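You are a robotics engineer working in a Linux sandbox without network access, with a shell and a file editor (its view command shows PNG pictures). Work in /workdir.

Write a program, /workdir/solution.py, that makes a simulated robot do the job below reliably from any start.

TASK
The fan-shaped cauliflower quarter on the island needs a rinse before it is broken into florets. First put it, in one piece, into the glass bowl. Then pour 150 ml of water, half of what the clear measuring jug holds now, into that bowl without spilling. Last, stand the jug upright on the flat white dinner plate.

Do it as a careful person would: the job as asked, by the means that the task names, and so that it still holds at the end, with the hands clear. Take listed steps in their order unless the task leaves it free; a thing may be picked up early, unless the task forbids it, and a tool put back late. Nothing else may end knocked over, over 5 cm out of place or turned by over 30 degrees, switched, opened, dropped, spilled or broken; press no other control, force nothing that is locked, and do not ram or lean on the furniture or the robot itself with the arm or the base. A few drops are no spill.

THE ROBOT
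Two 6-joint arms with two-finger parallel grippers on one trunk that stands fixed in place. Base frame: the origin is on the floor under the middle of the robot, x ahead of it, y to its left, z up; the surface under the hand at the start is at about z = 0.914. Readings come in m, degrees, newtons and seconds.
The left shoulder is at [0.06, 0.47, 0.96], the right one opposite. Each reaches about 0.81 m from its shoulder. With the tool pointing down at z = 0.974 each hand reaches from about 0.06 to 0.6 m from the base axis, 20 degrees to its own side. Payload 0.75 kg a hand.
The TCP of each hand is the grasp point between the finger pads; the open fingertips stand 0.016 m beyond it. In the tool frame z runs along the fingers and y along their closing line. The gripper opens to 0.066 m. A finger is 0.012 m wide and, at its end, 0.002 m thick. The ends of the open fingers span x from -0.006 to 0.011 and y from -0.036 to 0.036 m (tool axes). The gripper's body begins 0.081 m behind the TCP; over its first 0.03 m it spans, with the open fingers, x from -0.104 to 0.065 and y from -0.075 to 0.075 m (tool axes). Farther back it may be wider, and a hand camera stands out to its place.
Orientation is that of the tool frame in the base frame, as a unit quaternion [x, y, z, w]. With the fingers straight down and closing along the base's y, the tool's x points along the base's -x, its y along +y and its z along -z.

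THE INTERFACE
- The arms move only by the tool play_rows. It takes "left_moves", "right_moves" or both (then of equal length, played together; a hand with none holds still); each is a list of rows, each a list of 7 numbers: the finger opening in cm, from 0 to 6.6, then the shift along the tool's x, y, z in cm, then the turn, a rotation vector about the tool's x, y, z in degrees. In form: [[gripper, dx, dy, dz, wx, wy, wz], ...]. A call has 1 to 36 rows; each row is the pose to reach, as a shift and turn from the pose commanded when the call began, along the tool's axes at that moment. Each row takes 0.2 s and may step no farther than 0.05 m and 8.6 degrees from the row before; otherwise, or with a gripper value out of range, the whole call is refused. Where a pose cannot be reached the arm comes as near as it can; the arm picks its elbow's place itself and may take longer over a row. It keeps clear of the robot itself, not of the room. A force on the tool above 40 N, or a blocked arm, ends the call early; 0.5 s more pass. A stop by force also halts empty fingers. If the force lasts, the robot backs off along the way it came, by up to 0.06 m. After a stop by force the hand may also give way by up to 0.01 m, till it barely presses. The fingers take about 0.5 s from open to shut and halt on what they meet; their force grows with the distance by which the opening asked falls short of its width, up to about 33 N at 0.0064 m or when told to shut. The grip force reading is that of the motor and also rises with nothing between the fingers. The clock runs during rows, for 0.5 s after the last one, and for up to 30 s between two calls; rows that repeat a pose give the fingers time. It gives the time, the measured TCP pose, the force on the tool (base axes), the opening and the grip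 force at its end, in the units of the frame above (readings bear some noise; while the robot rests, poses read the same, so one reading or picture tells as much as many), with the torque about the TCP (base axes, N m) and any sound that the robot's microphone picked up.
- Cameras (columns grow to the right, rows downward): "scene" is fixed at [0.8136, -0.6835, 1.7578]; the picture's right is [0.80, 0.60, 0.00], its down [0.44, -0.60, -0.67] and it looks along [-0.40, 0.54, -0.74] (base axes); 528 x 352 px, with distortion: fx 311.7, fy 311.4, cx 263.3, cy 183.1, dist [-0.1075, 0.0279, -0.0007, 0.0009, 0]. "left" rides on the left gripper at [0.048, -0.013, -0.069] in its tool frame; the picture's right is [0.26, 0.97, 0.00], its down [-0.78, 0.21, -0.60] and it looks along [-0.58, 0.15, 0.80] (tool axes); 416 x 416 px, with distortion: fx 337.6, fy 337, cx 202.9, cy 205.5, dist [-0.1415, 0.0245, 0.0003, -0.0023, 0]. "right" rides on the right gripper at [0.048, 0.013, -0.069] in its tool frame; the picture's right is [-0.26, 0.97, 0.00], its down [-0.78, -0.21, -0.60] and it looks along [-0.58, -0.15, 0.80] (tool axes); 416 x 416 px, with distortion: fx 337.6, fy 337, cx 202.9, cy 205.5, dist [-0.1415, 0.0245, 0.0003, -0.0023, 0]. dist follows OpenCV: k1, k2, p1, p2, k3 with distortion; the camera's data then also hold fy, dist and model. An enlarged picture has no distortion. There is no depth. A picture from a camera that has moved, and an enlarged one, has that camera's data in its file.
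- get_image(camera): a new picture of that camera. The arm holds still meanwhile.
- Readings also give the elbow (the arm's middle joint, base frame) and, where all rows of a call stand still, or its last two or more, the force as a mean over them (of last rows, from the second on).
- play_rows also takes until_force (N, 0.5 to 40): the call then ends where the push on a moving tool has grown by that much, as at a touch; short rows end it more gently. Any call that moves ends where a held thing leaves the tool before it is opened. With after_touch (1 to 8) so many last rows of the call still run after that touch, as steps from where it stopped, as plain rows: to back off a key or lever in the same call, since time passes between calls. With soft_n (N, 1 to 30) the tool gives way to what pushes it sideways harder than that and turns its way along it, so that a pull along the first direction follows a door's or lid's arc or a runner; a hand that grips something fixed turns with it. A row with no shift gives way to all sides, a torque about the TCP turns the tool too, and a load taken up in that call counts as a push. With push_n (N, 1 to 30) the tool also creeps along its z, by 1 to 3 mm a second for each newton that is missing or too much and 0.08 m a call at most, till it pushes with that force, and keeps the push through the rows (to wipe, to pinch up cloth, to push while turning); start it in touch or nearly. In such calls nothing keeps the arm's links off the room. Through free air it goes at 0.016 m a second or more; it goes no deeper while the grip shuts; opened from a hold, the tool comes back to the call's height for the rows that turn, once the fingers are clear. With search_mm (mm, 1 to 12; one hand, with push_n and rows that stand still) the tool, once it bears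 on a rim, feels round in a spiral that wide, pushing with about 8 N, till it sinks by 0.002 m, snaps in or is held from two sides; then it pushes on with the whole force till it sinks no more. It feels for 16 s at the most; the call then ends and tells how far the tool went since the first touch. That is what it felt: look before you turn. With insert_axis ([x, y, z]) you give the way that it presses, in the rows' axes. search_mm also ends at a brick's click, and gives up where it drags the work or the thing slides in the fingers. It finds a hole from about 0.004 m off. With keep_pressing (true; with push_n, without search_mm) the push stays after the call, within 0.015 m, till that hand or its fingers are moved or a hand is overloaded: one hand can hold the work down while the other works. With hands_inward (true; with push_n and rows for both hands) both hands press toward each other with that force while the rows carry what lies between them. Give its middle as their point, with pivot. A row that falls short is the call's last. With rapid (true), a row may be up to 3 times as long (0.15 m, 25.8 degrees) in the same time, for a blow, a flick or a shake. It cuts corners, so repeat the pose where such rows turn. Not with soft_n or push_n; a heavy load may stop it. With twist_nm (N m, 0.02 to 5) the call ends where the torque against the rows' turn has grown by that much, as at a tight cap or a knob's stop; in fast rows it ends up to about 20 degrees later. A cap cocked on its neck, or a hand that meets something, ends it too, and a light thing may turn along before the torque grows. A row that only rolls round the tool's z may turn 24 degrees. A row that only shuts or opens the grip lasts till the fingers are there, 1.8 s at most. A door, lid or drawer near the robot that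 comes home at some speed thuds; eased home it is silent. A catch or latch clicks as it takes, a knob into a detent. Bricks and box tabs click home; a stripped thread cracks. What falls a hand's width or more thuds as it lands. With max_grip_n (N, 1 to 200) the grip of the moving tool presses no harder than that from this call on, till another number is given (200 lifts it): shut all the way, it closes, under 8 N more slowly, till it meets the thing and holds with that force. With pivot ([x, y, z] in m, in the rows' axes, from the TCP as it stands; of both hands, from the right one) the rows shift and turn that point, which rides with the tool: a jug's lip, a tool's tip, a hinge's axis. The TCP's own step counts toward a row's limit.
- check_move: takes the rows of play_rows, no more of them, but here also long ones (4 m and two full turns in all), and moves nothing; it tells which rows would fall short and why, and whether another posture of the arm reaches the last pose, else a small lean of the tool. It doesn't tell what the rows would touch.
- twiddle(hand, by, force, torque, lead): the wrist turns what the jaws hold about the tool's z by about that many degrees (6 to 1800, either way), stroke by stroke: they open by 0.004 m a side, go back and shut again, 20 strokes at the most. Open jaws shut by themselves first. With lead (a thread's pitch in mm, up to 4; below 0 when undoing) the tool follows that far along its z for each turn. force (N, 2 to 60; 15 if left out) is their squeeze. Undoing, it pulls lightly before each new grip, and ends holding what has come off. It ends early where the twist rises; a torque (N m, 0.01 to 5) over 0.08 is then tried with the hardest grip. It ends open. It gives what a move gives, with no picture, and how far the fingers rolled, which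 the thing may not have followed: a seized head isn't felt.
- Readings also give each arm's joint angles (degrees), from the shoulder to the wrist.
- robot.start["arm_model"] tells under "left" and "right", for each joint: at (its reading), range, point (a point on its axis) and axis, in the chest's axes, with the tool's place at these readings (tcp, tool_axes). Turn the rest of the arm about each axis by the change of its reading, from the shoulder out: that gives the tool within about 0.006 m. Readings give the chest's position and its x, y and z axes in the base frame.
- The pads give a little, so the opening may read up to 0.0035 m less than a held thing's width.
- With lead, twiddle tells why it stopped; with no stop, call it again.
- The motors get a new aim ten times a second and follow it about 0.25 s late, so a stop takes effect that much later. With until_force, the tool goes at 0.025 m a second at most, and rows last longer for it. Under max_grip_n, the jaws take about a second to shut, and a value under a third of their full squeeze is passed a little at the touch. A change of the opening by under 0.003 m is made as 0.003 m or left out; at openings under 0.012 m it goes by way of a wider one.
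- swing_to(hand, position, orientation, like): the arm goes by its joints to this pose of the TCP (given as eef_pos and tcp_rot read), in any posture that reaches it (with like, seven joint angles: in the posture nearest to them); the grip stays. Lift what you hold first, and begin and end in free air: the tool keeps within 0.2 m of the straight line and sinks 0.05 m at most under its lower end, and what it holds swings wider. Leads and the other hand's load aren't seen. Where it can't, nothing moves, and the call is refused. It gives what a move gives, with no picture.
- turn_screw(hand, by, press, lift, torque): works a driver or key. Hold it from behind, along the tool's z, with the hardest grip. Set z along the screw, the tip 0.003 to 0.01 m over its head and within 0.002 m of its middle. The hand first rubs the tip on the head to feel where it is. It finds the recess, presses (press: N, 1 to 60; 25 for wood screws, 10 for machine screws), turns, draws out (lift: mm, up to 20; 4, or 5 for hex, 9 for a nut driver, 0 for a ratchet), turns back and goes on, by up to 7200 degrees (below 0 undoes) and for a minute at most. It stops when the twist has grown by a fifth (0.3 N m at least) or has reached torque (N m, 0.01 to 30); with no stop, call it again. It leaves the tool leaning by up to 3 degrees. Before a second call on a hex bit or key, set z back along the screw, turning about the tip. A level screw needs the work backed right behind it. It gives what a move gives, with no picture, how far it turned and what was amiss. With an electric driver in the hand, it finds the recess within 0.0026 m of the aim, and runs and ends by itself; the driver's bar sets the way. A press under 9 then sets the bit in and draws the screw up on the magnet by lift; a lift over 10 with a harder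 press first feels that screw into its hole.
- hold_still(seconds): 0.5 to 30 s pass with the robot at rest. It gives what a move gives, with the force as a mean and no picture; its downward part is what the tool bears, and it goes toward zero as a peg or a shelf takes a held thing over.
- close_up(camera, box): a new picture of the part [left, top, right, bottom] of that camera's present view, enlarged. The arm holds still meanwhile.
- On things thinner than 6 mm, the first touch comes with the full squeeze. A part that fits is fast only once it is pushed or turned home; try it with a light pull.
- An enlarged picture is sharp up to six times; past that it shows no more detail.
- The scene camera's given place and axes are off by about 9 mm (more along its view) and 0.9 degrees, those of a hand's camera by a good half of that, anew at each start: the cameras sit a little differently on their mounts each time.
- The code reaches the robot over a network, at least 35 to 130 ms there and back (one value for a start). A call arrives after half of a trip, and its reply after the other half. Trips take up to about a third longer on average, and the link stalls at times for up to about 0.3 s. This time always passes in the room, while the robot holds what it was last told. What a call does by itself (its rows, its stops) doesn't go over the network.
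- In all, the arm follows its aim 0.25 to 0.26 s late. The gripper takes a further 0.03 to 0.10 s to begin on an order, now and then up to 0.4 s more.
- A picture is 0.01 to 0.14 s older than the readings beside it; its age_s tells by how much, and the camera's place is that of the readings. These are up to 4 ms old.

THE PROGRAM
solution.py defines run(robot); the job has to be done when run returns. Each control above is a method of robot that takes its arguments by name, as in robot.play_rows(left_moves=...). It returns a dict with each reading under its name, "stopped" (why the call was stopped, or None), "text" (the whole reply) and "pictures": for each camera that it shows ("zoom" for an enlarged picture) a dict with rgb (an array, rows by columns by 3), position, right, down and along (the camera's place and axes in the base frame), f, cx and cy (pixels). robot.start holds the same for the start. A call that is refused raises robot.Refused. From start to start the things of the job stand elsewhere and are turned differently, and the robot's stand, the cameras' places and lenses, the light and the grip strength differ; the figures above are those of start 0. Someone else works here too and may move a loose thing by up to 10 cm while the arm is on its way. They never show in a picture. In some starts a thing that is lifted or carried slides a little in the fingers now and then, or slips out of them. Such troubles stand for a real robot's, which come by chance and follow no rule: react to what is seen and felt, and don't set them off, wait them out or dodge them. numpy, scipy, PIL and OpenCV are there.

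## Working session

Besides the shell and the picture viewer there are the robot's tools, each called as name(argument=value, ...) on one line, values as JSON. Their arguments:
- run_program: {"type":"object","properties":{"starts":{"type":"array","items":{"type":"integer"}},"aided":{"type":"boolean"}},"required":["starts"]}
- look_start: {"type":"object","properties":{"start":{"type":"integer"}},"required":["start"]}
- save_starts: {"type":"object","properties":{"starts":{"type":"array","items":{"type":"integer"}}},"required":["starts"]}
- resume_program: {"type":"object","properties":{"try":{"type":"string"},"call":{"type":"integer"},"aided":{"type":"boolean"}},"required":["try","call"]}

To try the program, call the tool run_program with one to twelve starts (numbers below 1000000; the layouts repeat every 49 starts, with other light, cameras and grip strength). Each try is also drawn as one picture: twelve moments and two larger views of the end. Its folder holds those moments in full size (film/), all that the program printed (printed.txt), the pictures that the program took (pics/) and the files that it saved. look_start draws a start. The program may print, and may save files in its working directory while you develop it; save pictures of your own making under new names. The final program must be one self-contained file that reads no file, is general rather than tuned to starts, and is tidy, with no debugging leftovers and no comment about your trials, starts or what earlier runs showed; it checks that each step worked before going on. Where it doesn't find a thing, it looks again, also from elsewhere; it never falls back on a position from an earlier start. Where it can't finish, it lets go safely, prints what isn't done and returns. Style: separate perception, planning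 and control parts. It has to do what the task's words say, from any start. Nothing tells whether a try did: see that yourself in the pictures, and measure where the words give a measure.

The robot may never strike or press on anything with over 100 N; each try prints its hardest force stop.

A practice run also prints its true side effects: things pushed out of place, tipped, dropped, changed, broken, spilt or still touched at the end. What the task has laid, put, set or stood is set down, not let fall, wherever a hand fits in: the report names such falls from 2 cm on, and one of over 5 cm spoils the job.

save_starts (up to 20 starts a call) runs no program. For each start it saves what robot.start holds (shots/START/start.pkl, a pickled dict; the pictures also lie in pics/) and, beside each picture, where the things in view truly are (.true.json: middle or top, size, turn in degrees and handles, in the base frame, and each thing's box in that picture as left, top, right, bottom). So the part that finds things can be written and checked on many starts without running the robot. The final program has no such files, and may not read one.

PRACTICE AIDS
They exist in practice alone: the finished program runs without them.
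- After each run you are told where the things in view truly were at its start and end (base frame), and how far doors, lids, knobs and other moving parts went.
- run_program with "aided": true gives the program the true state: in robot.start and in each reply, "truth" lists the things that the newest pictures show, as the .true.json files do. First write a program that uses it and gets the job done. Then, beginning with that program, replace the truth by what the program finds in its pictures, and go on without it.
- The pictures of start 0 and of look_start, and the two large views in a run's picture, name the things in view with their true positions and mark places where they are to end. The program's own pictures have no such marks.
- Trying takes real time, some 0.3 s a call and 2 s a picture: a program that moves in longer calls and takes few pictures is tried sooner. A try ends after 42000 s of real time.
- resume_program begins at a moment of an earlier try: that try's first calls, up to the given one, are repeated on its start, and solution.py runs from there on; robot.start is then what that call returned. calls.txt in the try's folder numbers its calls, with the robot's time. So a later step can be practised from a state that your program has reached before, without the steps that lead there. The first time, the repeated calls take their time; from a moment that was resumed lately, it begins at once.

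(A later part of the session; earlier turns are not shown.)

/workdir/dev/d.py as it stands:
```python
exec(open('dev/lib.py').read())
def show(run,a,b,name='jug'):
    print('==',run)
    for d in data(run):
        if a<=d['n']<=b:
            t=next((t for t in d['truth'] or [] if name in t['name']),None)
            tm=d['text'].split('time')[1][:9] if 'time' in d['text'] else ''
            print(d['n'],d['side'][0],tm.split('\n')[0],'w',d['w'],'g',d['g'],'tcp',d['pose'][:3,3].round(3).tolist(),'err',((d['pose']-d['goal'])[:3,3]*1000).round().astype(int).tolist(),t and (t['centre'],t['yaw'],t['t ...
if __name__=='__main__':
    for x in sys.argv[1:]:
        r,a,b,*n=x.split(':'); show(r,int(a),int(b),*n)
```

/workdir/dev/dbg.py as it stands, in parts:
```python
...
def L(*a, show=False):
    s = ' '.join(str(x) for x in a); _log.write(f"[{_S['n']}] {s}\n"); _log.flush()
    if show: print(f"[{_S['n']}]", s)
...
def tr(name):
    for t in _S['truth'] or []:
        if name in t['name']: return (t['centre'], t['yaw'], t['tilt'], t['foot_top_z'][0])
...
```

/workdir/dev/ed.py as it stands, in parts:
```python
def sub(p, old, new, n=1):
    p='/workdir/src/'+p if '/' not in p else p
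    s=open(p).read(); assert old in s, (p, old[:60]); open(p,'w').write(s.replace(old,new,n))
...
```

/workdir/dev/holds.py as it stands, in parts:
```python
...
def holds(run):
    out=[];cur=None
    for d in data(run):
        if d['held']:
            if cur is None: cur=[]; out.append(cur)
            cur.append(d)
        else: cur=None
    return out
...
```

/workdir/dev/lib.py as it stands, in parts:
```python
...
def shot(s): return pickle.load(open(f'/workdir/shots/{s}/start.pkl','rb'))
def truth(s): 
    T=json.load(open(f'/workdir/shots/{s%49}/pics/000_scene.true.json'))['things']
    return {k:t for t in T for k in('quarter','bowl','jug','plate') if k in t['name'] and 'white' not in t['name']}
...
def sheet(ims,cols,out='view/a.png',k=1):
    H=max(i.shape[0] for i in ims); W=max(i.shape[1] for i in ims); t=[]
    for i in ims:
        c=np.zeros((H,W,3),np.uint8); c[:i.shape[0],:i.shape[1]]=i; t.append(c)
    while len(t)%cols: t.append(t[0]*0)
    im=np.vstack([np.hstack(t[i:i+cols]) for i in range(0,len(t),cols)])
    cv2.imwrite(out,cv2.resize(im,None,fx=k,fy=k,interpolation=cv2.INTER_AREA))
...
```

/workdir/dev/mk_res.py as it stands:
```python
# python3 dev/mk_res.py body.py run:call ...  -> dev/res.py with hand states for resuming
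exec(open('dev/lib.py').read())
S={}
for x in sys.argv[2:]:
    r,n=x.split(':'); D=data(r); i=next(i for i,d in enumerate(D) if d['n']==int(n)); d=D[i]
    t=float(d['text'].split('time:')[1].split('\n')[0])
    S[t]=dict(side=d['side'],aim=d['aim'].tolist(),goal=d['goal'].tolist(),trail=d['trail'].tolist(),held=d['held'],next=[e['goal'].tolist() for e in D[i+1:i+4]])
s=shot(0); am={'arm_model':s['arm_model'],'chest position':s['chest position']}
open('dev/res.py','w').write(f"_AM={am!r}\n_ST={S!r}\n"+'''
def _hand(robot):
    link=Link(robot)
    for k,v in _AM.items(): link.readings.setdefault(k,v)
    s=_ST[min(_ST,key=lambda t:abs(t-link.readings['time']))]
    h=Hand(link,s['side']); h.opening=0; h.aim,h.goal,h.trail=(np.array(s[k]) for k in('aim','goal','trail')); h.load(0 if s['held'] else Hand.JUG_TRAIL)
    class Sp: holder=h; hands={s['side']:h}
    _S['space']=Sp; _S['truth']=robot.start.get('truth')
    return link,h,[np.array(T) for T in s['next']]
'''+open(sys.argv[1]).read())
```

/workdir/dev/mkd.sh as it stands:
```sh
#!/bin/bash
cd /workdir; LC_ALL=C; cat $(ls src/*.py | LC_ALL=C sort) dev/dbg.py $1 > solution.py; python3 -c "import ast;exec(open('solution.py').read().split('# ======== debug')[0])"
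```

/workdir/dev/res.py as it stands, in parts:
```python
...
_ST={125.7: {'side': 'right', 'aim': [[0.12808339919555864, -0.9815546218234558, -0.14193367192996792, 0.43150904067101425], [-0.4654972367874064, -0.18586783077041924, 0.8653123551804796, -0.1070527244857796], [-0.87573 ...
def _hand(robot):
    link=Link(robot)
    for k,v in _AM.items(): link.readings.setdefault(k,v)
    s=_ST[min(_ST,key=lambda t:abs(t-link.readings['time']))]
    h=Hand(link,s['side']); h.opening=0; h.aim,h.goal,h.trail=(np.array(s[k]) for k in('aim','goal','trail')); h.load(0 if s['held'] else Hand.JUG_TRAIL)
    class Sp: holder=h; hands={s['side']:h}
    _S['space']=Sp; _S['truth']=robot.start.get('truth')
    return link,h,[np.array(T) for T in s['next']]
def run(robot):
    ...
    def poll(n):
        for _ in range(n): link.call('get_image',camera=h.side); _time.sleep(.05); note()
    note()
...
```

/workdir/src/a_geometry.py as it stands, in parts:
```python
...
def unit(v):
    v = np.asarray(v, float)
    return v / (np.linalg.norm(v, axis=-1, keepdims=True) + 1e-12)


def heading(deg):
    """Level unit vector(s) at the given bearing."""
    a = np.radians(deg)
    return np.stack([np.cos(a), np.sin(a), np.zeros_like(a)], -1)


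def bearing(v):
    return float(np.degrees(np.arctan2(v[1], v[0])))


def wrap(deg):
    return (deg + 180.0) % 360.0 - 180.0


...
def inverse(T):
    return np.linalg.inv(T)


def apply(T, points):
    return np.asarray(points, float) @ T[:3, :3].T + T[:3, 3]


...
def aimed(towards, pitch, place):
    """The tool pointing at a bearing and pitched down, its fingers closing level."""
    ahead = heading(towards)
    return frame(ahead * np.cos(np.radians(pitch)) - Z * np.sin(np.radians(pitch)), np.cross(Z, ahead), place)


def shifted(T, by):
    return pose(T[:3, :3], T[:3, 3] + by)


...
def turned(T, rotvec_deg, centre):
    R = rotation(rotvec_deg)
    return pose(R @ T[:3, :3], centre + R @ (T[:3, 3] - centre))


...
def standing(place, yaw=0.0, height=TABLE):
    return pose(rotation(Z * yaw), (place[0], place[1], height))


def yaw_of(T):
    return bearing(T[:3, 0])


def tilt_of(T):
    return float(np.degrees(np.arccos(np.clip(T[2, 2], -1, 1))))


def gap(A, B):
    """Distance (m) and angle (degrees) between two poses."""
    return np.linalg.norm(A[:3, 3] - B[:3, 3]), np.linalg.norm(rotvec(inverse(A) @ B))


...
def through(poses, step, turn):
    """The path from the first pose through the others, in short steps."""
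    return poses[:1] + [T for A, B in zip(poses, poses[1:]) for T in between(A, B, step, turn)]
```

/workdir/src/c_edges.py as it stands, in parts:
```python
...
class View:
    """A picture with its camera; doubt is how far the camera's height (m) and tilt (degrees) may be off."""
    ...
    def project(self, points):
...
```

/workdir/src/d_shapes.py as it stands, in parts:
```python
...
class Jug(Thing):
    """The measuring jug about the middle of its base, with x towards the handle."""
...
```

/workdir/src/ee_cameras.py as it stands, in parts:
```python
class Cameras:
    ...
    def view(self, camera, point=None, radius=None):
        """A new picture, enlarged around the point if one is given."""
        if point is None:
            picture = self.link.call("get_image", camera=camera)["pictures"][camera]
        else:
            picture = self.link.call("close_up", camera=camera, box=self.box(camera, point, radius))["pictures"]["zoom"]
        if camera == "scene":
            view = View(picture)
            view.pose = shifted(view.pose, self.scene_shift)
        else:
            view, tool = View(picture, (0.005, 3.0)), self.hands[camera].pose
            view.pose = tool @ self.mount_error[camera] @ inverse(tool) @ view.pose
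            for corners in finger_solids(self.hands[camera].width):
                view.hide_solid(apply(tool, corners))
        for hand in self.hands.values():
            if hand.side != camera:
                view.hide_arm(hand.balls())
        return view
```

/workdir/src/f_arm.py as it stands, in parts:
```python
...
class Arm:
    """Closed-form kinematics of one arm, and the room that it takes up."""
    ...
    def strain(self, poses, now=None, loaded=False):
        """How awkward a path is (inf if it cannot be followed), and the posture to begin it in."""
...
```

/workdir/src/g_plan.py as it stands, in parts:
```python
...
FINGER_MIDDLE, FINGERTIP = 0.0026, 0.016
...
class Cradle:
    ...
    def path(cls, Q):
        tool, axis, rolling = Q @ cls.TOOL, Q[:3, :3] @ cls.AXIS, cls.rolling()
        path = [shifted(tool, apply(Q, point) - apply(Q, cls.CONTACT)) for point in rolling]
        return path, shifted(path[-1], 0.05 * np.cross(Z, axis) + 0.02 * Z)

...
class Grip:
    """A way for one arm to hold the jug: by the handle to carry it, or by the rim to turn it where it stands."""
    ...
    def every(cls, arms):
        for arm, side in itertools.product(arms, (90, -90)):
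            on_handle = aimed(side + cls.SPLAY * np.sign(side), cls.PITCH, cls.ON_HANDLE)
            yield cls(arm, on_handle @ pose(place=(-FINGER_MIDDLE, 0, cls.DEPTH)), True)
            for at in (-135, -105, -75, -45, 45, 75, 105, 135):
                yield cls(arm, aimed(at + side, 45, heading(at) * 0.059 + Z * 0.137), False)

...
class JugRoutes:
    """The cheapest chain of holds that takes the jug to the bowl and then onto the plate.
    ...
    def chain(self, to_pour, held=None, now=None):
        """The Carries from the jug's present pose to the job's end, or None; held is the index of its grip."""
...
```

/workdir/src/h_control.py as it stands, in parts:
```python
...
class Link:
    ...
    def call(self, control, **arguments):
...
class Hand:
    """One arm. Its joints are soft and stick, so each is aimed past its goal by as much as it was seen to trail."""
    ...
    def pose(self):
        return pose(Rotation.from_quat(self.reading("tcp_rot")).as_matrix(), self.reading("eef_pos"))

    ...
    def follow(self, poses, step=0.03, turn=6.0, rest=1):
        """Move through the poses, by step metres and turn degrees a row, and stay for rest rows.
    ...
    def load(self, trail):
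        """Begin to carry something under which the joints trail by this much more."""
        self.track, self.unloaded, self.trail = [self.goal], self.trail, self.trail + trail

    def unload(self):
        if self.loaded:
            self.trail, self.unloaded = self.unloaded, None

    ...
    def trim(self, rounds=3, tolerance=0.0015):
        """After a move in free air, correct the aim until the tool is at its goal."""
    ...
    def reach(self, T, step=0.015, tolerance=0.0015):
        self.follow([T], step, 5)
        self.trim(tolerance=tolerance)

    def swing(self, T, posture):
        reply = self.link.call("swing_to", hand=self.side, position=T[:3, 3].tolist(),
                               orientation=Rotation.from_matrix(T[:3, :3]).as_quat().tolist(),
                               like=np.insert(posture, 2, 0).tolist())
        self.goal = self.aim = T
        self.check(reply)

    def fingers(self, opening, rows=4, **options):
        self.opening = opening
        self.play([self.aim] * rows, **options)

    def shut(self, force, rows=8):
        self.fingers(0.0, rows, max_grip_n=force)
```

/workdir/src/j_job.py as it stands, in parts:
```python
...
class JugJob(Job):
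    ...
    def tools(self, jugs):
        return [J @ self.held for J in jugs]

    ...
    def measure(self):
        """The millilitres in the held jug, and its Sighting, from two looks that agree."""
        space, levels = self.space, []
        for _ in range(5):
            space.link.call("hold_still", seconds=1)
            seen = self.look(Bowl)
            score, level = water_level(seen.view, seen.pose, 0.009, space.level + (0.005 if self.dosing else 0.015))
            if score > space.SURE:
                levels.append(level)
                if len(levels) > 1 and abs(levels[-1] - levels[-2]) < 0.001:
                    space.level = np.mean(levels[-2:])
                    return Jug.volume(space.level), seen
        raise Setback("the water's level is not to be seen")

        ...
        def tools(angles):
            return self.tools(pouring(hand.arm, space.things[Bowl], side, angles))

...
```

```bash
cd /workdir; cat > dev/t_pitch.py <<'E'
exec(open('dev/lib.py').read())
import time
Grip.PITCH=float(sys.argv[1]); Grip.DEPTH=float(sys.argv[2])
st=shot(0); arms=[Arm(h,st) for h in('left','right')]; grips=list(Grip.every(arms)); out=[]; N=[]; C0=[]
for s in range(49):
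    t=truth(s); q=t['quarter']['centre']; j=t['jug']
    W={Bowl:standing(t['bowl']['centre']),Plate:standing(t['plate']['centre']),Block:standing((q[0]+.291,q[1]-.53)),Jug:standing(np.array(j['centre'])-.012*heading(j['yaw']),j['yaw'])}
    tab=np.float32([(q[0]-.235,q[1]+.12),(q[0]-.235,-1),(1.2,-1),(1.2,q[1]+.12)])
    R=JugRoutes(grips,[g.price for g in grips],W,tab,W[Jug],np.array(shot(s)['pictures']['scene']['position'])); C=R.chain(True)
    o=''.join(f"{c.grip.arm.side[0].upper() if c.grip.carries else c.grip.arm.side[0]}{'' if c.side is None else 'p'}" for c in C) if C else 'NONE'
    out.append(f'{s}:{o}'); 
    if C: N.append(sum(c.grip.carries for c in C)); C0.append(R.before[0])
print(sys.argv[1:],len(N),'holds',np.mean(N).round(2),'cost',np.percentile(C0,[50,90,100]).round(1),*out)
E
(python3 dev/t_pitch.py 0 0.0; python3 dev/t_pitch.py 30 -0.004) > /tmp/a.txt & (python3 dev/t_pitch.py 10 0.0;  python3 dev/t_pitch.py -8 0.0) > /tmp/b.txt; wait; cat /tmp/a.txt /tmp/b.txt; ls runs | grep 032; ls runs/032_*/pics | head -60 | tr '\n' ' '
```

```text
['30', '-0.004'] 49 holds 3.63 cost [ 4.7  6.9 15.5] 0:rrLpLR 1:lRLpLR 2:rRRLpLR 3:rLpLR 4:RpR 5:RrLpLR 6:RLpLR 7:rLpLR 8:rRLpLR 9:RLpLR 10:rRLpLR 11:RLpLR 12:rRRLpLR 13:RLpLR 14:rLpLR 15:RLpLR 16:rRRLpLR 17:llLpLR 18:RRLpLR 19:rRLpLR 20:rRpR 21:RLpLR 22:LpLR 23:RpR 24:LpLR 25:LpLrR 26:rLpLR 27:rRLpLR 28:RLpLR 29:RLpLR 30:LpLR 31:rrLpLR 32:lRlLpLR 33:lLpLR 34:lRLpLR 35:RRLpLR 36:lLpLR 37:RLpLR 38:llLpLR 39:rLpLR 40:RLpLR 41:rRLpLR 42:rRLpLR 43:RLpLR 44:LpLR 45:rRLpLR 46:lLpLR 47:LpLR 48:lRRLpLR
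032_start22
032_start44
032_start47
runs/032_start22/pics: 000_left.json 000_left.png 000_right.json 000_right.png 000_scene.json 000_scene.png 001_scene.json 001_scene.png 002_zoom.json 002_zoom.png 003_scene.json 003_scene.png 004_zoom.json 004_zoom.png 005_scene.json 005_scene.png 006_zoom.json 006_zoom.png 007_scene.json 007_scene.png 008_zoom.json 008_zoom.png 009_scene.json 009_scene.png 010_zoom.json 010_zoom.png 013_right.json 013_right.png 014_zoom.json 014_zoom.png 019_right.json 019_right.png 030_right.json 030_right.png 043_right.json 043_right.png 052_right.json 052_right.png 061_right.json 061_right.png 070_right.json 070_right.png 083_right.json 083_right.png 091_zoom.json 091_zoom.png 094_right.json 094_right.png 095_zoom.json 095_zoom.png 100_right.json 100_right.png 110_right.json 110_right.png 119_right.json 119_right.png 128_right.json 128_right.png 139_right.json 
numpy/_core/fromnumeric.py:3860: RuntimeWarning: Mean of empty slice.
  return _methods._mean(a, axis=axis, dtype=dtype,
numpy/_core/_methods.py:144: RuntimeWarning: invalid value encountered in scalar divide
  ret = ret.dtype.type(ret / rcount)
Traceback (most recent call last):
  File "/workdir/dev/t_pitch.py", line 13, in <module>
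    print(sys.argv[1:],len(N),'holds',np.mean(N).round(2),'cost',np.percentile(C0,[50,90,100]).round(1),*out)
                                                                 ~~~~~~~~~~~~~^^^^^^^^^^^^^^^^
IndexError: index -1 is out of bounds for axis 0 with size 0
numpy/_core/fromnumeric.py:3860: RuntimeWarning: Mean of empty slice.
  return _methods._mean(a, axis=axis, dtype=dtype,
numpy/_core/_methods.py:144: RuntimeWarning: invalid value encountered in scalar divide
  ret = ret.dtype.type(ret / rcount)
Traceback (most recent call last):
  File "/workdir/dev/t_pitch.py", line 13, in <module>
    print(sys.argv[1:],len(N),'holds',np.mean(N).round(2),'cost',np.percentile(C0,[50,90,100]).round(1),*out)
                                                                 ~~~~~~~~~~~~~^^^^^^^^^^^^^^^^
IndexError: index -1 is out of bounds for axis 0 with size 0
numpy/_core/fromnumeric.py:3860: RuntimeWarning: Mean of empty slice.
  return _methods._mean(a, axis=axis, dtype=dtype,
numpy/_core/_methods.py:144: RuntimeWarning: invalid value encountered in scalar divide
  ret = ret.dtype.type(ret / rcount)
Traceback (most recent call last):
  File "/workdir/dev/t_pitch.py", line 13, in <module>
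    print(sys.argv[1:],len(N),'holds',np.mean(N).round(2),'cost',np.percentile(C0,[50,90,100]).round(1),*out)
                                                                 ~~~~~~~~~~~~~^^^^^^^^^^^^^^^^
IndexError: index -1 is out of bounds for axis 0 with size 0
```

```bash
cd /workdir; cat > dev/t_p2.py <<'E'
exec(open('dev/lib.py').read())
st=shot(0); arms=[Arm(h,st) for h in('left','right')]
print(arms[0].low,arms[0].high)
for p in (0,10,20,30):
  Grip.PITCH=p
  grips=list(Grip.every(arms))
  for s in (0,22):
    t=truth(s); q=t['quarter']['centre']; j=t['jug']
    W={Bowl:standing(t['bowl']['centre']),Plate:standing(t['plate']['centre']),Block:standing((q[0]+.291,q[1]-.53)),Jug:standing(np.array(j['centre'])-.012*heading(j['yaw']),j['yaw'])}
    tab=np.float32([(q[0]-.235,q[1]+.12),(q[0]-.235,-1),(1.2,-1),(1.2,q[1]+.12)])
    R=JugRoutes(grips,[g.price for g in grips],W,tab,W[Jug],np.array(shot(s)['pictures']['scene']['position']))
    if p==0: print({k.__name__:T[:2,3].round(2).tolist() for k,T in W.items()})
    for gi,g in enumerate(grips):
        if g.carries:
            f=lambda c:' '.join(f'{y}:{x:.1f}' for y,x in zip(R.YAWS,c) if np.isfinite(x))
            print(p,s,g.arm.side,round(bearing(g.tool[:3,2])),'| here',f(R.holds[gi,:24][(np.arange(24)-round(j['yaw']/15))%24]),'| plate',f(R.holds[gi,-24:]),'| pour',f(R.pours[gi]))
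E
python3 dev/t_p2.py 2>&1 | cut -c1-330 | grep -v "^.. 22\|^0 22"; grep -n "def aimed" -A8 src/a_geometry.py
```

```text
[-175. -104.    2. -175. -105. -175.] [175.  70. 178. 175. 126. 175.]
{'Bowl': [0.49, 0.14], 'Plate': [0.43, -0.38], 'Block': [0.85, -0.2], 'Jug': [0.37, -0.06]}
0 0 left 96 | here 180:0.0 195:0.0 210:0.0 225:0.1 240:2.8 | plate  | pour 150:0.5 165:0.1 180:0.1 195:0.7 225:0.7 240:0.8
0 0 left -96 | here 90:0.6 105:0.1 120:7.7 | plate  | pour 45:0.5 60:0.9 90:0.6 105:0.1 120:0.1 135:0.6
0 0 right 96 | here 15:3.4 225:1.1 240:0.2 255:0.1 270:0.1 285:0.2 300:0.7 | plate  | pour 270:12.7 285:4.0
0 0 right -96 | here 90:1.6 105:0.1 120:0.0 135:0.0 150:0.0 165:0.0 180:0.3 | plate  | pour 150:10.0 180:3.8 195:8.7
{'Bowl': [0.51, 0.22], 'Plate': [0.46, -0.27], 'Block': [0.85, -0.15], 'Jug': [0.44, -0.04]}
10 0 left 96 | here 180:0.0 195:0.0 210:0.0 225:0.2 240:4.8 | plate  | pour 150:1.5 165:0.1 180:0.1 195:1.4 240:1.8
10 0 left -96 | here 90:0.6 105:0.1 120:8.6 | plate  | pour 45:1.1 90:1.3 105:0.1 120:0.1 135:1.9
10 0 right 96 | here 0:0.2 15:4.7 225:0.9 240:0.1 255:0.0 270:0.0 285:0.0 300:0.1 345:0.7 | plate  | pour 285:13.1
10 0 right -96 | here 90:2.4 105:0.1 120:0.0 135:0.0 150:0.0 165:0.0 180:0.0 195:0.1 210:0.7 | plate  | pour 150:13.6 180:10.8
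20 0 left 96 | here 165:0.8 180:0.1 210:0.1 225:0.5 240:9.1 | plate  | pour 165:0.7 180:0.2 210:1.0 225:0.6 240:4.8
20 0 left -96 | here 90:0.6 105:0.3 120:9.4 | plate  | pour 45:3.2 60:0.6 75:1.1 105:0.1 120:0.8
20 0 right 96 | here 0:0.4 15:7.7 225:0.7 240:0.0 255:0.0 270:0.1 285:0.0 300:0.2 315:0.5 330:0.6 345:0.3 | plate 0:1.4 180:1.3 195:0.7 210:0.4 225:0.4 240:0.5 255:0.7 270:0.6 285:0.4 300:0.4 315:0.4 330:0.4 345:0.4 | pour 
20 0 right -96 | here 90:4.4 105:0.2 120:0.1 135:0.1 150:0.1 165:0.0 180:0.0 195:0.1 210:0.3 225:0.7 240:1.8 | plate 15:11.3 30:1.1 45:0.4 60:0.4 75:0.4 90:0.4 105:0.4 120:0.7 135:0.6 150:0.5 165:0.4 180:0.4 195:0.7 | pour 
30 0 left 96 | here 165:0.4 180:0.0 210:0.1 225:1.6 | plate  | pour 165:4.2 180:0.5 195:0.8 210:0.3 225:0.1 240:10.3
30 0 left -96 | here 90:0.6 105:0.5 120:10.1 | plate  | pour 45:7.5 60:0.1 75:0.3 90:0.8 105:0.5 120:5.1
30 0 right 96 | here 0:0.8 15:12.2 225:0.5 240:0.0 255:0.0 270:0.0 285:0.1 300:0.3 315:0.1 330:0.1 345:0.1 | plate 0:1.1 15:13.3 180:0.6 195:0.2 210:0.0 225:0.0 240:0.1 255:0.1 270:0.1 285:0.1 300:0.1 315:0.0 330:0.0 345:0.1 | pour 
30 0 right -96 | here 90:8.0 105:0.4 120:0.0 135:0.0 150:0.1 165:0.1 180:0.0 195:0.0 210:0.0 225:0.1 240:1.1 | plate 15:10.9 30:0.8 45:0.0 60:0.0 75:0.0 90:0.1 105:0.1 120:0.2 135:0.1 150:0.1 165:0.0 180:0.0 195:0.2 210:0.7 | pour 
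69:def aimed(towards, pitch, place):
70-    """The tool pointing at a bearing and pitched down, its fingers closing level."""
71-    ahead = heading(towards)
72-    return frame(ahead * np.cos(np.radians(pitch)) - Z * np.sin(np.radians(pitch)), np.cross(Z, ahead), place)
73-
74-
75-def shifted(T, by):
76-    return pose(T[:3, :3], T[:3, 3] + by)
77-
```

```bash
cd /workdir
cat > dev/x9.py <<'E'
def _tool(side,pitch,z,depth,splay):
    return aimed(side+splay*np.sign(side),pitch,(Jug.HANDLE,0,z))@pose(place=(-FINGER_MIDDLE,0,depth))
def _away(T,d): return shifted(T,-d*unit(T[:3,2]*(1,1,0)))
def run(robot):
    try: _exp(robot)
    except Exception: L(_tb.format_exc()); print(_tb.format_exc()[-300:])
def _exp(robot):
    link,h,nxt=_hand(robot); h.unload(); h.trail=np.array(_ST[min(_ST,key=lambda t:abs(t-link.readings['time']))]['trail'])
    yaw=tr('jug')[1]; side=min((90,-90),key=lambda s:abs(wrap(yaw_of(h.goal@inverse(_tool(s,30,.1,-.004,6)))-yaw)))
    J0=h.goal@inverse(_tool(side,30,.1,-.004,6)); t0=tr('jug'); scene=View(link.call('get_image',camera='scene')['pictures']['scene']); n=[0]
    def snap(tag):
        u,v=scene.project(h.pose[:3,3]); b=[int(x) for x in (u-45,v-30,u+45,v+30)]
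        a=link.call('close_up',camera='scene',box=b)['pictures']['zoom']['rgb']; c=link.call('get_image',camera=h.side)['pictures'][h.side]['rgb']
        cv2.imwrite(f's_{tag}.png',a[:,:,::-1]); cv2.imwrite(f'h_{tag}.png',c[:,:,::-1])
    for k,(pitch,z,depth,splay,force) in enumerate(VARIANTS):
        t=tr('jug'); dy=wrap(t[1]-t0[1]); J=turned(shifted(J0,(np.subtract(t[0],t0[0])-.012*(heading(t[1])-heading(t0[1])))*(1,1,0)),Z*dy,J0[:3,3])
        G=_tool(side,pitch,z,depth,splay); out=[]; r0=[None]
        def note(tag):
            t=tr('jug'); E=h.pose@inverse(G); r=(apply(inverse(E),t[0])-(.012,0,.072))*1000
            if r0[0] is None: r0[0]=r
            out.append(f"{tag} w{h.width*1000:.1f} t{t[2]}/{tilt_of(E):.0f} y{wrap(t[1]-yaw_of(E)):.0f} "+','.join(f'{x:.0f}' for x in r-r0[0]))
        h.fingers(.026,4); h.follow([_away(h.goal,.055)],step=.012); h.reach(_away(J@G,.055+depth)); h.reach(J@G,.008); h.shut(force); note('g'); snap(f'{k}a')
        held=inverse(Grip.DROOP)@G; tools=lambda Js:[T@held for T in Js]; up=shifted(J,Z*.065)
        try:
            h.load(Hand.JUG_TRAIL); h.follow(tools([up]),step=.007); h.trim(); note('up'); snap(f'{k}b')
            far=turned(shifted(up,MOVE[:3]),Z*MOVE[3],up[:3,3]+MOVE[:3]); path=through([up,far],.03,8)
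            h.follow(tools(path),step=.014,turn=4,rest=2); h.trim(); note('c')
            for c in range(CYCLES):
                tl=tools([shifted(turned(far,-far[:3,1]*a,apply(far,(0,0,.05))),Z*a*.0006) for a in range(0,46,3)])
                h.follow(tl); h.trim(); link.call('hold_still',seconds=3)
                if c==CYCLES-1: note('T')
                h.follow(tl[::-1],rest=3); h.trim(1)
            note('u'); h.follow(tools(path[::-1]),step=.014,turn=4,rest=2); h.trim(); note('b'); snap(f'{k}c')
            h.follow(tools([shifted(J,Z*.03)]),step=.008)
            for f in WEAK:
                if tr('jug')[2]<13 and h.width>.003: h.shut(f,5); note(f'F{f}')
            h.shut(200.,3)
        except Setback as e: note('LOST'); print(pitch,z,depth,splay,' | '.join(out)); return
        print(pitch,z,depth,splay,' | '.join(out))
        h.follow(tools([J]),step=.005,rest=0); h.unload(); h.follow([shifted(J,-Z*.003)@G],step=.004,turn=1,rest=3)
MOVE=np.array([-.07,.06,-.01,20]); CYCLES=2; WEAK=(14,10,7,5)
VARIANTS=[(0,.102,0,2,200.),(0,.102,.014,2,200.),(0,.085,0,2,200.),(30,.085,-.002,2,200.),(30,.1,-.004,6,200.)]
E
python3 dev/mk_res.py dev/x9.py 036_start58:145 && dev/mkd.sh dev/res.py; sed -n 143,148p runs/036_start58/calls.txt | cut -c1-150; python3 dev/d.py 036_start58:143:147
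```

```text
143 197.7 s play_rows
144 198.7 s play_rows
145 201.0 s play_rows
146 204.0 s play_rows
147 205.0 s play_rows
148 205.9 s play_rows
== 036_start58
143 l : 197.7 w 0.028 g 0.0 tcp [0.33, -0.085, 1.019] err [0, 0, 2] ([0.399, -0.066, 0.986], -158.0, 0, 0.914) 
144 l : 198.7 w 0.028 g 0.0 tcp [0.331, -0.085, 1.019] err [0, 0, 2] ([0.399, -0.066, 0.986], -158.0, 0, 0.914) 
145 l : 201.0 w 0.0104 g 22.5 tcp [0.331, -0.085, 1.019] err [0, 0, 2] ([0.4, -0.066, 0.986], -158.0, 0, 0.914) 
146 l : 204.0 w 0.0101 g 22.1 tcp [0.33, -0.083, 1.09] err [-1, 2, 6] ([0.395, -0.062, 1.043], -150.0, 7, 0.959) 
147 l : 205.0 w 0.0101 g 21.9 tcp [0.329, -0.084, 1.089] err [-1, 0, 5] ([0.395, -0.063, 1.042], -151.0, 6, 0.959) 
```

resume_program(try="036_start58", call=145, aided=true)

```text
start 58: the program ran to its end; ended at 206 s after 4 calls; force stops 0; side effects: none; picture: runs/041_start58/film.png
truly, at the start (base frame, m): cored cauliflower quarter middle [0.556, 0.331, 0.976], turned -90.0 degrees; glass bowl middle [0.464, 0.129, 0.961], turned 102.0 degrees; measuring jug middle [0.504, -0.098, 0.986], turned -172.0 degrees; dinner plate middle [0.424, -0.335, 0.926], turned 93.0 degrees; cauliflower floret middle [0.53, 0.381, 0.968], turned -90.0 degrees; cauliflower floret middle [0.515, 0.356, 0.947], turned -90.0 degrees; cauliflower floret middle [0.519, 0.316, 0.943], turned -90.0 degrees; cauliflower floret middle [0.56, 0.366, 0.947], turned -90.0 degrees; cauliflower floret middle [0.537, 0.297, 0.954], turned -90.0 degrees; cauliflower floret middle [0.575, 0.329, 0.942], turned -90.0 degrees; cauliflower floret middle [0.585, 0.313, 0.968], turned -90.0 degrees
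truly, at the end (base frame, m): cored cauliflower quarter middle [0.477, 0.123, 0.97], turned -95.0 degrees; glass bowl middle [0.464, 0.129, 0.961], turned 102.0 degrees; measuring jug middle [0.4, -0.066, 0.986], turned -158.0 degrees; dinner plate middle [0.424, -0.335, 0.926], turned 93.0 degrees; cauliflower floret middle [0.428, 0.14, 0.992], turned -95.0 degrees; cauliflower floret middle [0.453, 0.147, 1.016], turned -95.0 degrees; cauliflower floret middle [0.465, 0.165, 0.982], turned -95.0 degrees; cauliflower floret middle [0.473, 0.153, 0.945], turned -95.0 degrees; cauliflower floret middle [0.495, 0.13, 0.94], turned -95.0 degrees
^^^^^^^^^^^^^^^^^^^^^
  File "solution.py", line 1445, in reach
    self.trim(tolerance=tolerance)
    ~~~~~~~~~^^^^^^^^^^^^^^^^^^^^^
  File "solution.py", line 1437, in trim
    raise Setback(f"the {self.side} hand did not get to its goal")
<run_path>.Setback: the left hand did not get to its goal
```

```bash
cd /workdir; python3 - <<'E'
exec(open('dev/ed.py').read())
sub('dev/x9.py',"h.reach(_away(J@G,.055+depth)); h.reach(J@G,.008)","_go(h,_away(J@G,.06+depth)); h.reach(J@G,.008)")
sub('dev/x9.py',"def run(robot):","""def _go(h,T):
    if gap(h.goal,T)[1]>12:
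        h.follow([shifted(h.goal,Z*.03)]); U=shifted(T,Z*.03); h.swing(U,h.arm.strain([U],None,True)[1]); h.follow([U])
    h.reach(T)
def run(robot):""")
E
python3 dev/mk_res.py dev/x9.py 036_start58:145 && dev/mkd.sh dev/res.py; cat dev/ed.py | head -8
```

```text
def sub(p, old, new, n=1):
    p='/workdir/src/'+p if '/' not in p else p
    s=open(p).read(); assert old in s, (p, old[:60]); open(p,'w').write(s.replace(old,new,n))
def block(p, start, end, new):
    p='/workdir/src/'+p if '/' not in p else p
    s=open(p).read(); a=s.index(start); b=len(s) if end is None else s.index(end,a+len(start)); open(p,'w').write(s[:a]+new+s[b:])
```

resume_program(try="036_start58", call=145, aided=true)

```text
start 58: the program ran to its end; ended at 252 s after 34 calls; force stops 0; side effects: jug tipped; spilled 299 ml or g; jug is still touched; jug was dropped, not set down; something was spilt; picture: runs/042_start58/film.png
truly, at the start (base frame, m): cored cauliflower quarter middle [0.556, 0.331, 0.976], turned -90.0 degrees; glass bowl middle [0.464, 0.129, 0.961], turned 102.0 degrees; measuring jug middle [0.504, -0.098, 0.986], turned -172.0 degrees; dinner plate middle [0.424, -0.335, 0.926], turned 93.0 degrees; cauliflower floret middle [0.53, 0.381, 0.968], turned -90.0 degrees; cauliflower floret middle [0.515, 0.356, 0.947], turned -90.0 degrees; cauliflower floret middle [0.519, 0.316, 0.943], turned -90.0 degrees; cauliflower floret middle [0.56, 0.366, 0.947], turned -90.0 degrees; cauliflower floret middle [0.537, 0.297, 0.954], turned -90.0 degrees; cauliflower floret middle [0.575, 0.329, 0.942], turned -90.0 degrees; cauliflower floret middle [0.585, 0.313, 0.968], turned -90.0 degrees
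truly, at the end (base frame, m): cored cauliflower quarter middle [0.477, 0.123, 0.97], turned -95.0 degrees; glass bowl middle [0.464, 0.129, 0.961], turned 102.0 degrees; measuring jug middle [0.229, -0.036, 0.883], turned -113.0 degrees; dinner plate middle [0.424, -0.335, 0.926], turned 93.0 degrees; cauliflower floret middle [0.453, 0.147, 1.016], turned -95.0 degrees; cauliflower floret middle [0.428, 0.14, 0.992], turned -95.0 degrees; cauliflower floret middle [0.465, 0.165, 0.982], turned -95.0 degrees; cauliflower floret middle [0.473, 0.153, 0.945], turned -95.0 degrees; cauliflower floret middle [0.495, 0.13, 0.94], turned -95.0 degrees
34 row 17 (left hand): the held thing left the tool; the comma
0 0.102 0 2 g w10.1 t0/2 y-2 0,0,0 | up w12.0 t13/5 y-2 10,-3,-17 | c w12.3 t14/5 y-1 5,-6,-22 | LOST w0.0 t146/39 y22 -32,-58,-250
```

```bash
cd /workdir; python3 - <<'E'
exec(open('dev/lib.py').read())
r='runs/042_start58/'
ims=[cv2.imread(r+f) for f in ('s_0a.png','s_0b.png','h_0a.png','h_0b.png')]
print([i.shape for i in ims])
sheet([cv2.resize(i,(int(i.shape[1]*420/i.shape[0]),420)) for i in ims],2)
E
python3 dev/d.py 042_start58:10:40
```

```text
[(354, 528, 3), (354, 528, 3), (416, 416, 3), (416, 416, 3)]
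== 042_start58
10 l : 213.4 w 0.026 g 0.1 tcp [0.304, -0.033, 1.016] err [-1, 0, -1] ([0.4, -0.066, 0.986], -158.0, 0, 0.914) 
11 l : 215.8 w 0.026 g 0.0 tcp [0.33, -0.087, 1.016] err [-1, -1, -1] ([0.4, -0.066, 0.986], -158.0, 0, 0.914) 
12 l : 216.8 w 0.026 g 0.0 tcp [0.332, -0.088, 1.018] err [0, -1, 1] ([0.4, -0.066, 0.986], -158.0, 0, 0.914) 
13 l : 217.8 w 0.026 g 0.0 tcp [0.333, -0.086, 1.02] err [1, 0, 3] ([0.4, -0.066, 0.986], -158.0, 0, 0.914) 
14 l : 218.7 w 0.026 g 0.1 tcp [0.332, -0.084, 1.016] err [0, 2, -1] ([0.4, -0.066, 0.986], -158.0, 0, 0.914) 
15 l : 221.1 w 0.0101 g 22.1 tcp [0.331, -0.085, 1.016] err [-1, 2, -1] ([0.402, -0.065, 0.986], -158.0, 0, 0.914) 
18 l : 224.2 w 0.0109 g 22.3 tcp [0.329, -0.086, 1.091] err [-3, 1, 7] ([0.398, -0.066, 1.056], -160.0, 7, 0.972) 
19 l : 225.2 w 0.012 g 22.3 tcp [0.33, -0.086, 1.088] err [-2, 1, 4] ([0.394, -0.066, 1.045], -159.0, 13, 0.951) 
20 l : 226.2 w 0.012 g 22.2 tcp [0.332, -0.087, 1.081] err [0, 0, -3] ([0.396, -0.066, 1.04], -158.0, 13, 0.946) 
21 l : 227.1 w 0.012 g 21.5 tcp [0.332, -0.086, 1.087] err [0, 1, 3] ([0.396, -0.066, 1.045], -159.0, 13, 0.952) 
24 l : 230.1 w 0.0123 g 22.2 tcp [0.282, -0.053, 1.076] err [1, 0, 2] ([0.338, -0.007, 1.029], -137.0, 15, 0.932) 
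25 l : 231.0 w 0.0123 g 21.8 tcp [0.28, -0.053, 1.072] err [-2, 0, -3] ([0.334, -0.005, 1.025], -137.0, 15, 0.928) 
26 l : 232.0 w 0.0123 g 22.3 tcp [0.281, -0.055, 1.078] err [0, -2, 3] ([0.336, -0.009, 1.03], -137.0, 15, 0.933) 
27 l : 233.0 w 0.0123 g 21.8 tcp [0.282, -0.054, 1.076] err [1, 0, 2] ([0.337, -0.007, 1.03], -137.0, 14, 0.934) 
28 l : 237.0 w 0.009 g 21.7 tcp [0.333, -0.006, 1.152] err [1, 1, -1] ([0.363, 0.01, 1.072], -136.0, 44, 0.954) 
29 l : 238.0 w 0.009 g 21.4 tcp [0.333, -0.006, 1.15] err [1, 2, -2] ([0.362, 0.011, 1.07], -136.0, 44, 0.952) 
30 l : 238.9 w 0.009 g 22.3 tcp [0.331, -0.007, 1.153] err [-1, 0, 0] ([0.361, 0.008, 1.073], -137.0, 44, 0.956) 
32 l : 246.8 w 0.0101 g 21.9 tcp [0.282, -0.053, 1.076] err [1, 1, 2] ([0.342, -0.005, 1.035], -135.0, 10, 0.946) 
33 l : 247.8 w 0.0101 g 22.1 tcp [0.281, -0.054, 1.075] err [0, 0, 1] ([0.342, -0.005, 1.035], -135.0, 10, 0.947) 
34 l : 251.9 w 0.0 g 16.9 tcp [0.33, -0.005, 1.166] err [-2, 2, 13] ([0.229, -0.036, 0.883], -113.0, 146, 0.77) STOP
```

View /workdir/view/a.png

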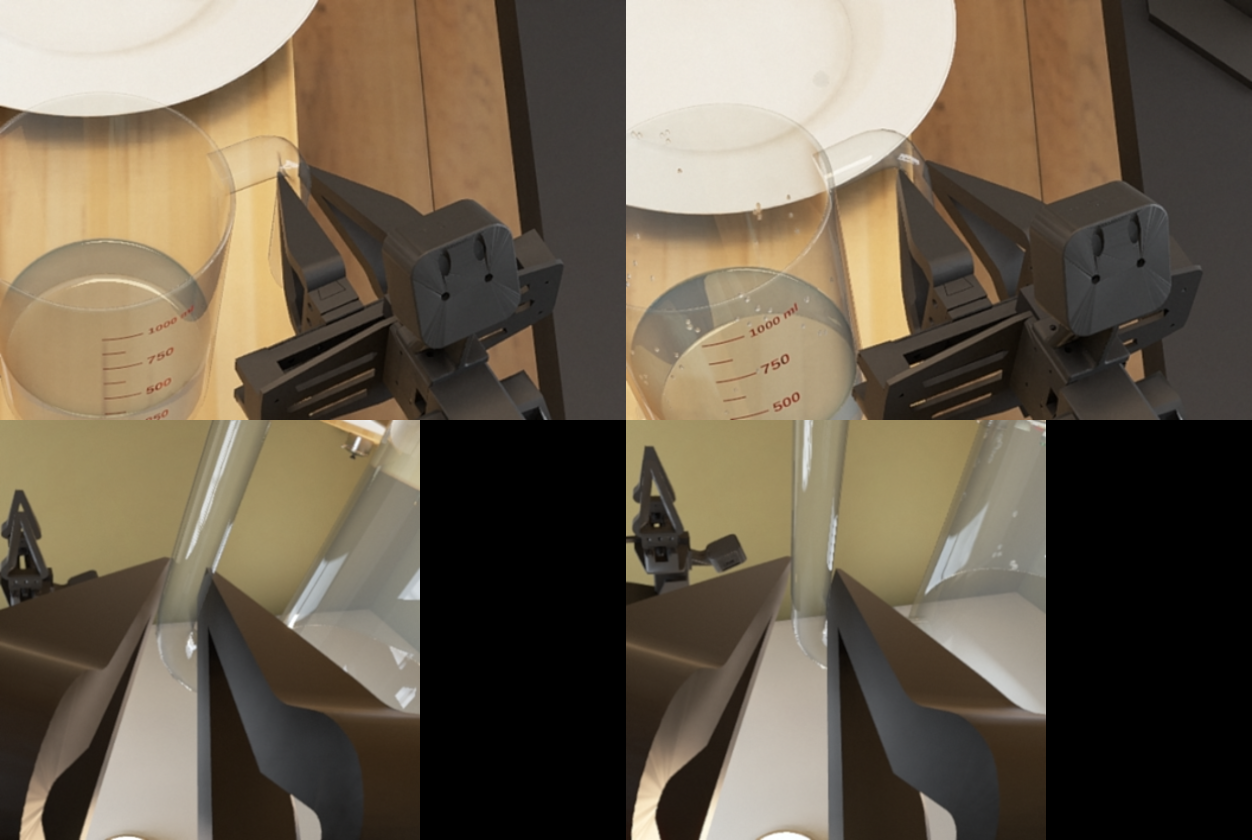

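```bash
cd /workdir; grep -h "^\[.*\] p[0-9]\|sweep" runs/032_*/log.txt | cut -c1-260; cat > dev/x10.py <<'E'
def _tool(side,pitch,z,depth,splay):
    return aimed(side+splay*np.sign(side),pitch,(Jug.HANDLE,0,z))@pose(place=(-FINGER_MIDDLE,0,depth))
def _away(T,d): return shifted(T,-d*unit(T[:3,2]*(1,1,0)))
def run(robot):
    try: _exp(robot)
    except Exception: L(_tb.format_exc()); print(_tb.format_exc()[-200:])
def _exp(robot):
    link,h,nxt=_hand(robot); h.unload(); h.trail=np.array(_ST[min(_ST,key=lambda t:abs(t-link.readings['time']))]['trail'])
    yaw=tr('jug')[1]; side=min((90,-90),key=lambda s:abs(wrap(yaw_of(h.goal@inverse(_tool(s,30,.1,-.004,6)))-yaw)))
    J0=h.goal@inverse(_tool(side,30,.1,-.004,6)); t0=tr('jug'); scene=View(link.call('get_image',camera='scene')['pictures']['scene'])
    def snap(tag):
        u,v=scene.project(h.pose[:3,3]); b=[int(x) for x in (u-45,v-30,u+45,v+30)]
        cv2.imwrite(f's_{tag}.png',link.call('close_up',camera='scene',box=b)['pictures']['zoom']['rgb'][:,:,::-1])
        cv2.imwrite(f'h_{tag}.png',link.call('get_image',camera=h.side)['pictures'][h.side]['rgb'][:,:,::-1])
    for k,(pitch,z,depth,splay) in enumerate(VARIANTS):
        t=tr('jug'); dy=wrap(t[1]-t0[1]); J=turned(shifted(J0,(np.subtract(t[0],t0[0])-.012*(heading(t[1])-heading(t0[1])))*(1,1,0)),Z*dy,J0[:3,3])
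        if t[2]>5: return print('tipped')
        G=_tool(side,pitch,z,depth,splay); out=[]; r0=[None]
        def note(tag):
            t=tr('jug'); E=h.pose@inverse(G); r=(apply(inverse(E),t[0])-(.012,0,.072))*1000
            if r0[0] is None: r0[0]=r
            out.append(f"{tag}:{h.width*1000:.1f} t{t[2]} "+','.join(f'{x:.0f}' for x in r-r0[0]))
        h.fingers(.024,4); h.follow([_away(h.goal,.04)],step=.012,rest=0); h.follow([_away(J@G,.04+max(depth,0))]); h.reach(J@G,.008); h.shut(200.); out.append(f'{h.width*1000:.1f}'); note(''); out.pop()
        if k in SNAP: snap(f'{k}a')
        try:
            h.load(Hand.JUG_TRAIL); h.follow([shifted(J,Z*.045)@G],step=.007,rest=5); note('up')
            for f in WEAK:
                if tr('jug')[3]>.917 and h.width>.003: h.shut(f,7); note(f'F{f}')
        except Setback as e: note('LOST')
        print(pitch,z,depth,splay,' | '.join(out))
        h.shut(200.,3); h.follow([shifted(J,Z*.01)@G],step=.005,rest=0); h.unload(); h.follow([shifted(J,-Z*.002)@G],step=.004,turn=1,rest=3)
WEAK=(16,12,9,7); SNAP=(1,3,6)
VARIANTS=[(30,.1,-.004,6),(30,.085,-.004,3),(30,.085,.004,3),(30,.085,.016,3),(30,.085,.026,3),(45,.08,-.002,3),(45,.08,.006,3),(45,.08,.02,3),(55,.07,0,3),(55,.07,.012,3)]
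E
python3 dev/mk_res.py dev/x10.py 036_start58:145 && dev/mkd.sh dev/res.py
```

```text
[69] sweep p8 z0.085 -20:0.0/170>164 -16:0.0/164>164 -12:0.0/164>164 -8:0.0/163>161 -4:0.0/161>160 0:0.0/160>155 4:0.0/155>155 8:0.0/155>149 12:0.0/149>149 16:0.0/149>149 20:0.0/149>147 24:0.0/147>141
[132] sweep p30 z0.075 -20:8.3/141>141 -16:9.1/141>141 -12:9.6/141>141 -8:9.9/141>140 -4:9.6/140>140 0:9.6/140>140 4:9.6/140>139 8:8.8/139>139 12:6.8/139>139 16:6.5/139>140 20:6.5/139>140 24:6.8/140>140
[59] p45 z0.088 d-0.004 g16.7 w10.7 t1/0 y2 d[-4,8,0] | w10.4 t11/0 y-8 d[1,21,-11] | w10.3 t11/0 y-7 d[1,21,-11] | w10.3 t46/36 y-8 d[5,21,-8] | w10.3 t11/0 y-7 d[1,20,-11]
[110] p45 z0.1 d-0.004 g15.3 w9.7 t0/0 y-5 d[-8,2,2] | w10.0 t6/1 y-10 d[-5,9,-8] | w9.8 t7/0 y-10 d[-5,9,-8] | w9.8 t42/35 y-13 d[-8,9,2] | w9.8 t7/0 y-10 d[-5,10,-7]
[160] p10 z0.094 d-0.003 g17.3 w7.0 t3/1 y-8 d[3,9,3] | w7.1 t7/0 y-12 d[7,18,-2] | w7.0 t7/0 y-11 d[7,16,0] | w6.5 t39/35 y-12 d[16,11,1] | w6.6 t5/0 y-9 d[6,11,0]
[53] p30 z0.094 d-0.007 g16.1 w9.7 t0/1 y0 d[7,0,1] | w9.7 t7/1 y-8 d[12,13,-6] | w9.2 t5/0 y-8 d[10,12,-4] | w9.0 t41/36 y-10 d[9,16,-12] | w9.0 t10/0 y-9 d[10,17,-7]
[102] p30 z0.106 d-0.003 g15.9 w10.1 t1/0 y-2 d[3,-1,3] | w10.8 t8/0 y-8 d[8,11,-5] | w10.3 t7/0 y-5 d[7,5,-6] | w9.9 t38/34 y-4 d[1,2,-2] | w10.1 t7/0 y-4 d[6,2,-5]
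[147] p10 z0.108 d-0.003 g20.6 w9.9 t0/1 y0 d[8,2,0] | w13.1 t11/0 y-13 d[18,20,-17] | w9.9 t4/0 y-4 d[9,7,-6] | w9.9 t38/35 y-6 d[6,6,-9] | w9.9 t4/0 y-5 d[9,6,-5]
```

resume_program(try="036_start58", call=145, aided=true)

```text
start 58: the program ran to its end; ended at 400 s after 93 calls; force stops 0; side effects: none; picture: runs/043_start58/film.png
truly, at the start (base frame, m): cored cauliflower quarter middle [0.556, 0.331, 0.976], turned -90.0 degrees; glass bowl middle [0.464, 0.129, 0.961], turned 102.0 degrees; measuring jug middle [0.504, -0.098, 0.986], turned -172.0 degrees; dinner plate middle [0.424, -0.335, 0.926], turned 93.0 degrees; cauliflower floret middle [0.53, 0.381, 0.968], turned -90.0 degrees; cauliflower floret middle [0.515, 0.356, 0.947], turned -90.0 degrees; cauliflower floret middle [0.519, 0.316, 0.943], turned -90.0 degrees; cauliflower floret middle [0.56, 0.366, 0.947], turned -90.0 degrees; cauliflower floret middle [0.537, 0.297, 0.954], turned -90.0 degrees; cauliflower floret middle [0.575, 0.329, 0.942], turned -90.0 degrees; cauliflower floret middle [0.585, 0.313, 0.968], turned -90.0 degrees
truly, at the end (base frame, m): cored cauliflower quarter middle [0.477, 0.123, 0.97], turned -95.0 degrees; glass bowl middle [0.464, 0.129, 0.961], turned 102.0 degrees; measuring jug middle [0.433, -0.114, 0.986], turned -118.0 degrees; dinner plate middle [0.424, -0.335, 0.926], turned 93.0 degrees; cauliflower floret middle [0.428, 0.14, 0.992], turned -95.0 degrees; cauliflower floret middle [0.453, 0.147, 1.016], turned -95.0 degrees; cauliflower floret middle [0.465, 0.165, 0.982], turned -95.0 degrees; cauliflower floret middle [0.495, 0.13, 0.94], turned -95.0 degrees; cauliflower floret middle [0.473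, 0.153, 0.945], turned -95.0 degrees
30 0.1 -0.004 6 10.1 | up:10.4 t9 3,-11,-8 | F16:12.3 t15 9,-21,-18 | F12:12.6 t17 10,-23,-19 | F9:13.2 t19 13,-26,-21 | F7:14.3 t21 15,-27,-23
30 0.085 -0.004 3 10.1 | up:10.4 t11 3,1,-14 | F16:12.9 t19 7,-3,-25
30 0.085 0.004 3 9.8 | up:10.6 t13 1,7,-12 | F16:12.9 t20 5,2,-23 | F12:13.7 t22 7,-1,-25
30 0.085 0.016 3 8.4 | up:8.7 t11 0,-3,-12 | F16:8.7 t11 1,-3,-13 | F12:8.7 t11 1,-3,-13 | F9:12.3 t20 6,-13,-24 | F7:14.3 t25 10,-18,-28
30 0.085 0.026 3 9.8 | up:9.8 t12 -1,4,-13 | F16:10.9 t14 1,0,-17 | F12:12.0 t17 3,-5,-21 | F9:14.3 t22 6,-6,-28 | F7:16.2 t26 9,-11,-33
45 0.08 -0.002 3 0.0 | up:0.0 t0 19,33,-166
   ~~~~~~~~~^^^^^^^^^^^^^^^^^^^^^
  File "solution.py", line 1437, in trim
    raise Setback(f"the {self.side} hand did not get to its goal")
<run_path>.Setback: the left hand did not get to its goal
```

```bash
cd /workdir; cat > dev/x10.py <<'E'
def _tool(side,pitch,z,depth,splay):
    return aimed(side+splay*np.sign(side),pitch,(Jug.HANDLE,0,z))@pose(place=(-FINGER_MIDDLE,0,0))
def _away(T,d): return shifted(T,-d*unit(T[:3,2]*(1,1,0)))
def run(robot):
    try: _exp(robot)
    except Exception: L(_tb.format_exc()); print(_tb.format_exc()[-100:])
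def _exp(robot):
    link,h,nxt=_hand(robot); h.unload(); h.trail=np.array(_ST[min(_ST,key=lambda t:abs(t-link.readings['time']))]['trail'])
    old=lambda s:aimed(s+6*np.sign(s),30,(Jug.HANDLE,0,.1))@pose(place=(-FINGER_MIDDLE,0,-.004))
    yaw=tr('jug')[1]; side=min((90,-90),key=lambda s:abs(wrap(yaw_of(h.goal@inverse(old(s)))-yaw)))
    J0=h.goal@inverse(old(side)); t0=tr('jug'); scene=View(link.call('get_image',camera='scene')['pictures']['scene'])
    def snap(tag):
        u,v=scene.project(h.pose[:3,3]); b=[int(x) for x in (u-45,v-30,u+45,v+30)]
        cv2.imwrite(f's_{tag}.png',link.call('close_up',camera='scene',box=b)['pictures']['zoom']['rgb'][:,:,::-1])
        cv2.imwrite(f'h_{tag}.png',link.call('get_image',camera=h.side)['pictures'][h.side]['rgb'][:,:,::-1])
    def off():
        t=tr('jug'); return (np.subtract(t[0],t0[0])-.012*(heading(t[1])-heading(t0[1])))*(1,1,0),wrap(t[1]-t0[1])
    for k,(pitch,z,depth,splay) in enumerate(VARIANTS):
        d,dy=off(); J=turned(shifted(J0,d),Z*dy,J0[:3,3]+d)
        if tr('jug')[2]>5: return print('tipped')
        G=_away(_tool(side,pitch,z,0,splay),-depth); out=[]; r0=[None]
        def note(tag):
            t=tr('jug'); E=h.pose@inverse(G); r=(apply(inverse(E),t[0])-(.012,0,.072))*1000
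            if r0[0] is None: r0[0]=r
            out.append(f"{tag}:{h.width*1000:.1f} t{t[2]} y{wrap(t[1]-yaw_of(E)):.0f} "+','.join(f'{x:.0f}' for x in r-r0[0]))
        h.fingers(.022,4); h.reach(J@G,.006); d2,dy2=off(); h.shut(200.); d3,dy3=off(); out.append(f'{h.width*1000:.1f} ({dy:.0f},{dy2:.0f},{dy3:.0f})'); note(''); out.pop()
        if k in SNAP: snap(f'{k}a')
        up=shifted(J,Z*.055)
        try:
            h.load(Hand.JUG_TRAIL); h.follow([up@G],step=.007,rest=5); note('up')
            if k in SNAP: snap(f'{k}b')
            for c in range(CYCLES if h.width<.0102 else 0):
                tl=[shifted(turned(up,-up[:3,1]*a,apply(up,(0,0,.05))),Z*a*.0003)@G for a in range(0,40,3)]
                h.follow(tl,rest=5)
                if c==CYCLES-1: note('T')
                h.follow(tl[::-1],rest=3)
                if c==CYCLES-1: note('u')
            for f in WEAK:
                if tr('jug')[3]>.919 and h.width>.003 and tr('jug')[2]<17: h.shut(f,7); note(f'F{f}')
        except Setback as e: note('LOST')
        print(pitch,z,depth,splay,' | '.join(out))
        if h.width<.003: return
        h.shut(200.,3); h.follow([shifted(J,Z*.035)@G],step=.006,rest=2)
        d,dy=off(); T=shifted(turned(h.goal,-Z*dy,apply(h.goal@inverse(G),(0,0,0))),-d); h.follow([T],step=.006,turn=3,rest=0)
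        h.follow([shifted(T,-Z*.025)],step=.005,rest=0); h.unload(); h.follow([shifted(T,-Z*.037)],step=.004,turn=1,rest=3); h.fingers(.022,4)
WEAK=(16,12,9,7); SNAP=(1,3); CYCLES=2
VARIANTS=[(30,.085,.012,3),(30,.085,.02,3),(30,.085,.028,3),(30,.085,.036,3),(30,.085,.006,3),(40,.08,.004,3),(40,.08,.014,3),(40,.08,.024,3)]
E
python3 dev/mk_res.py dev/x10.py 036_start58:145 && dev/mkd.sh dev/res.py
```

```text
(no output)
```

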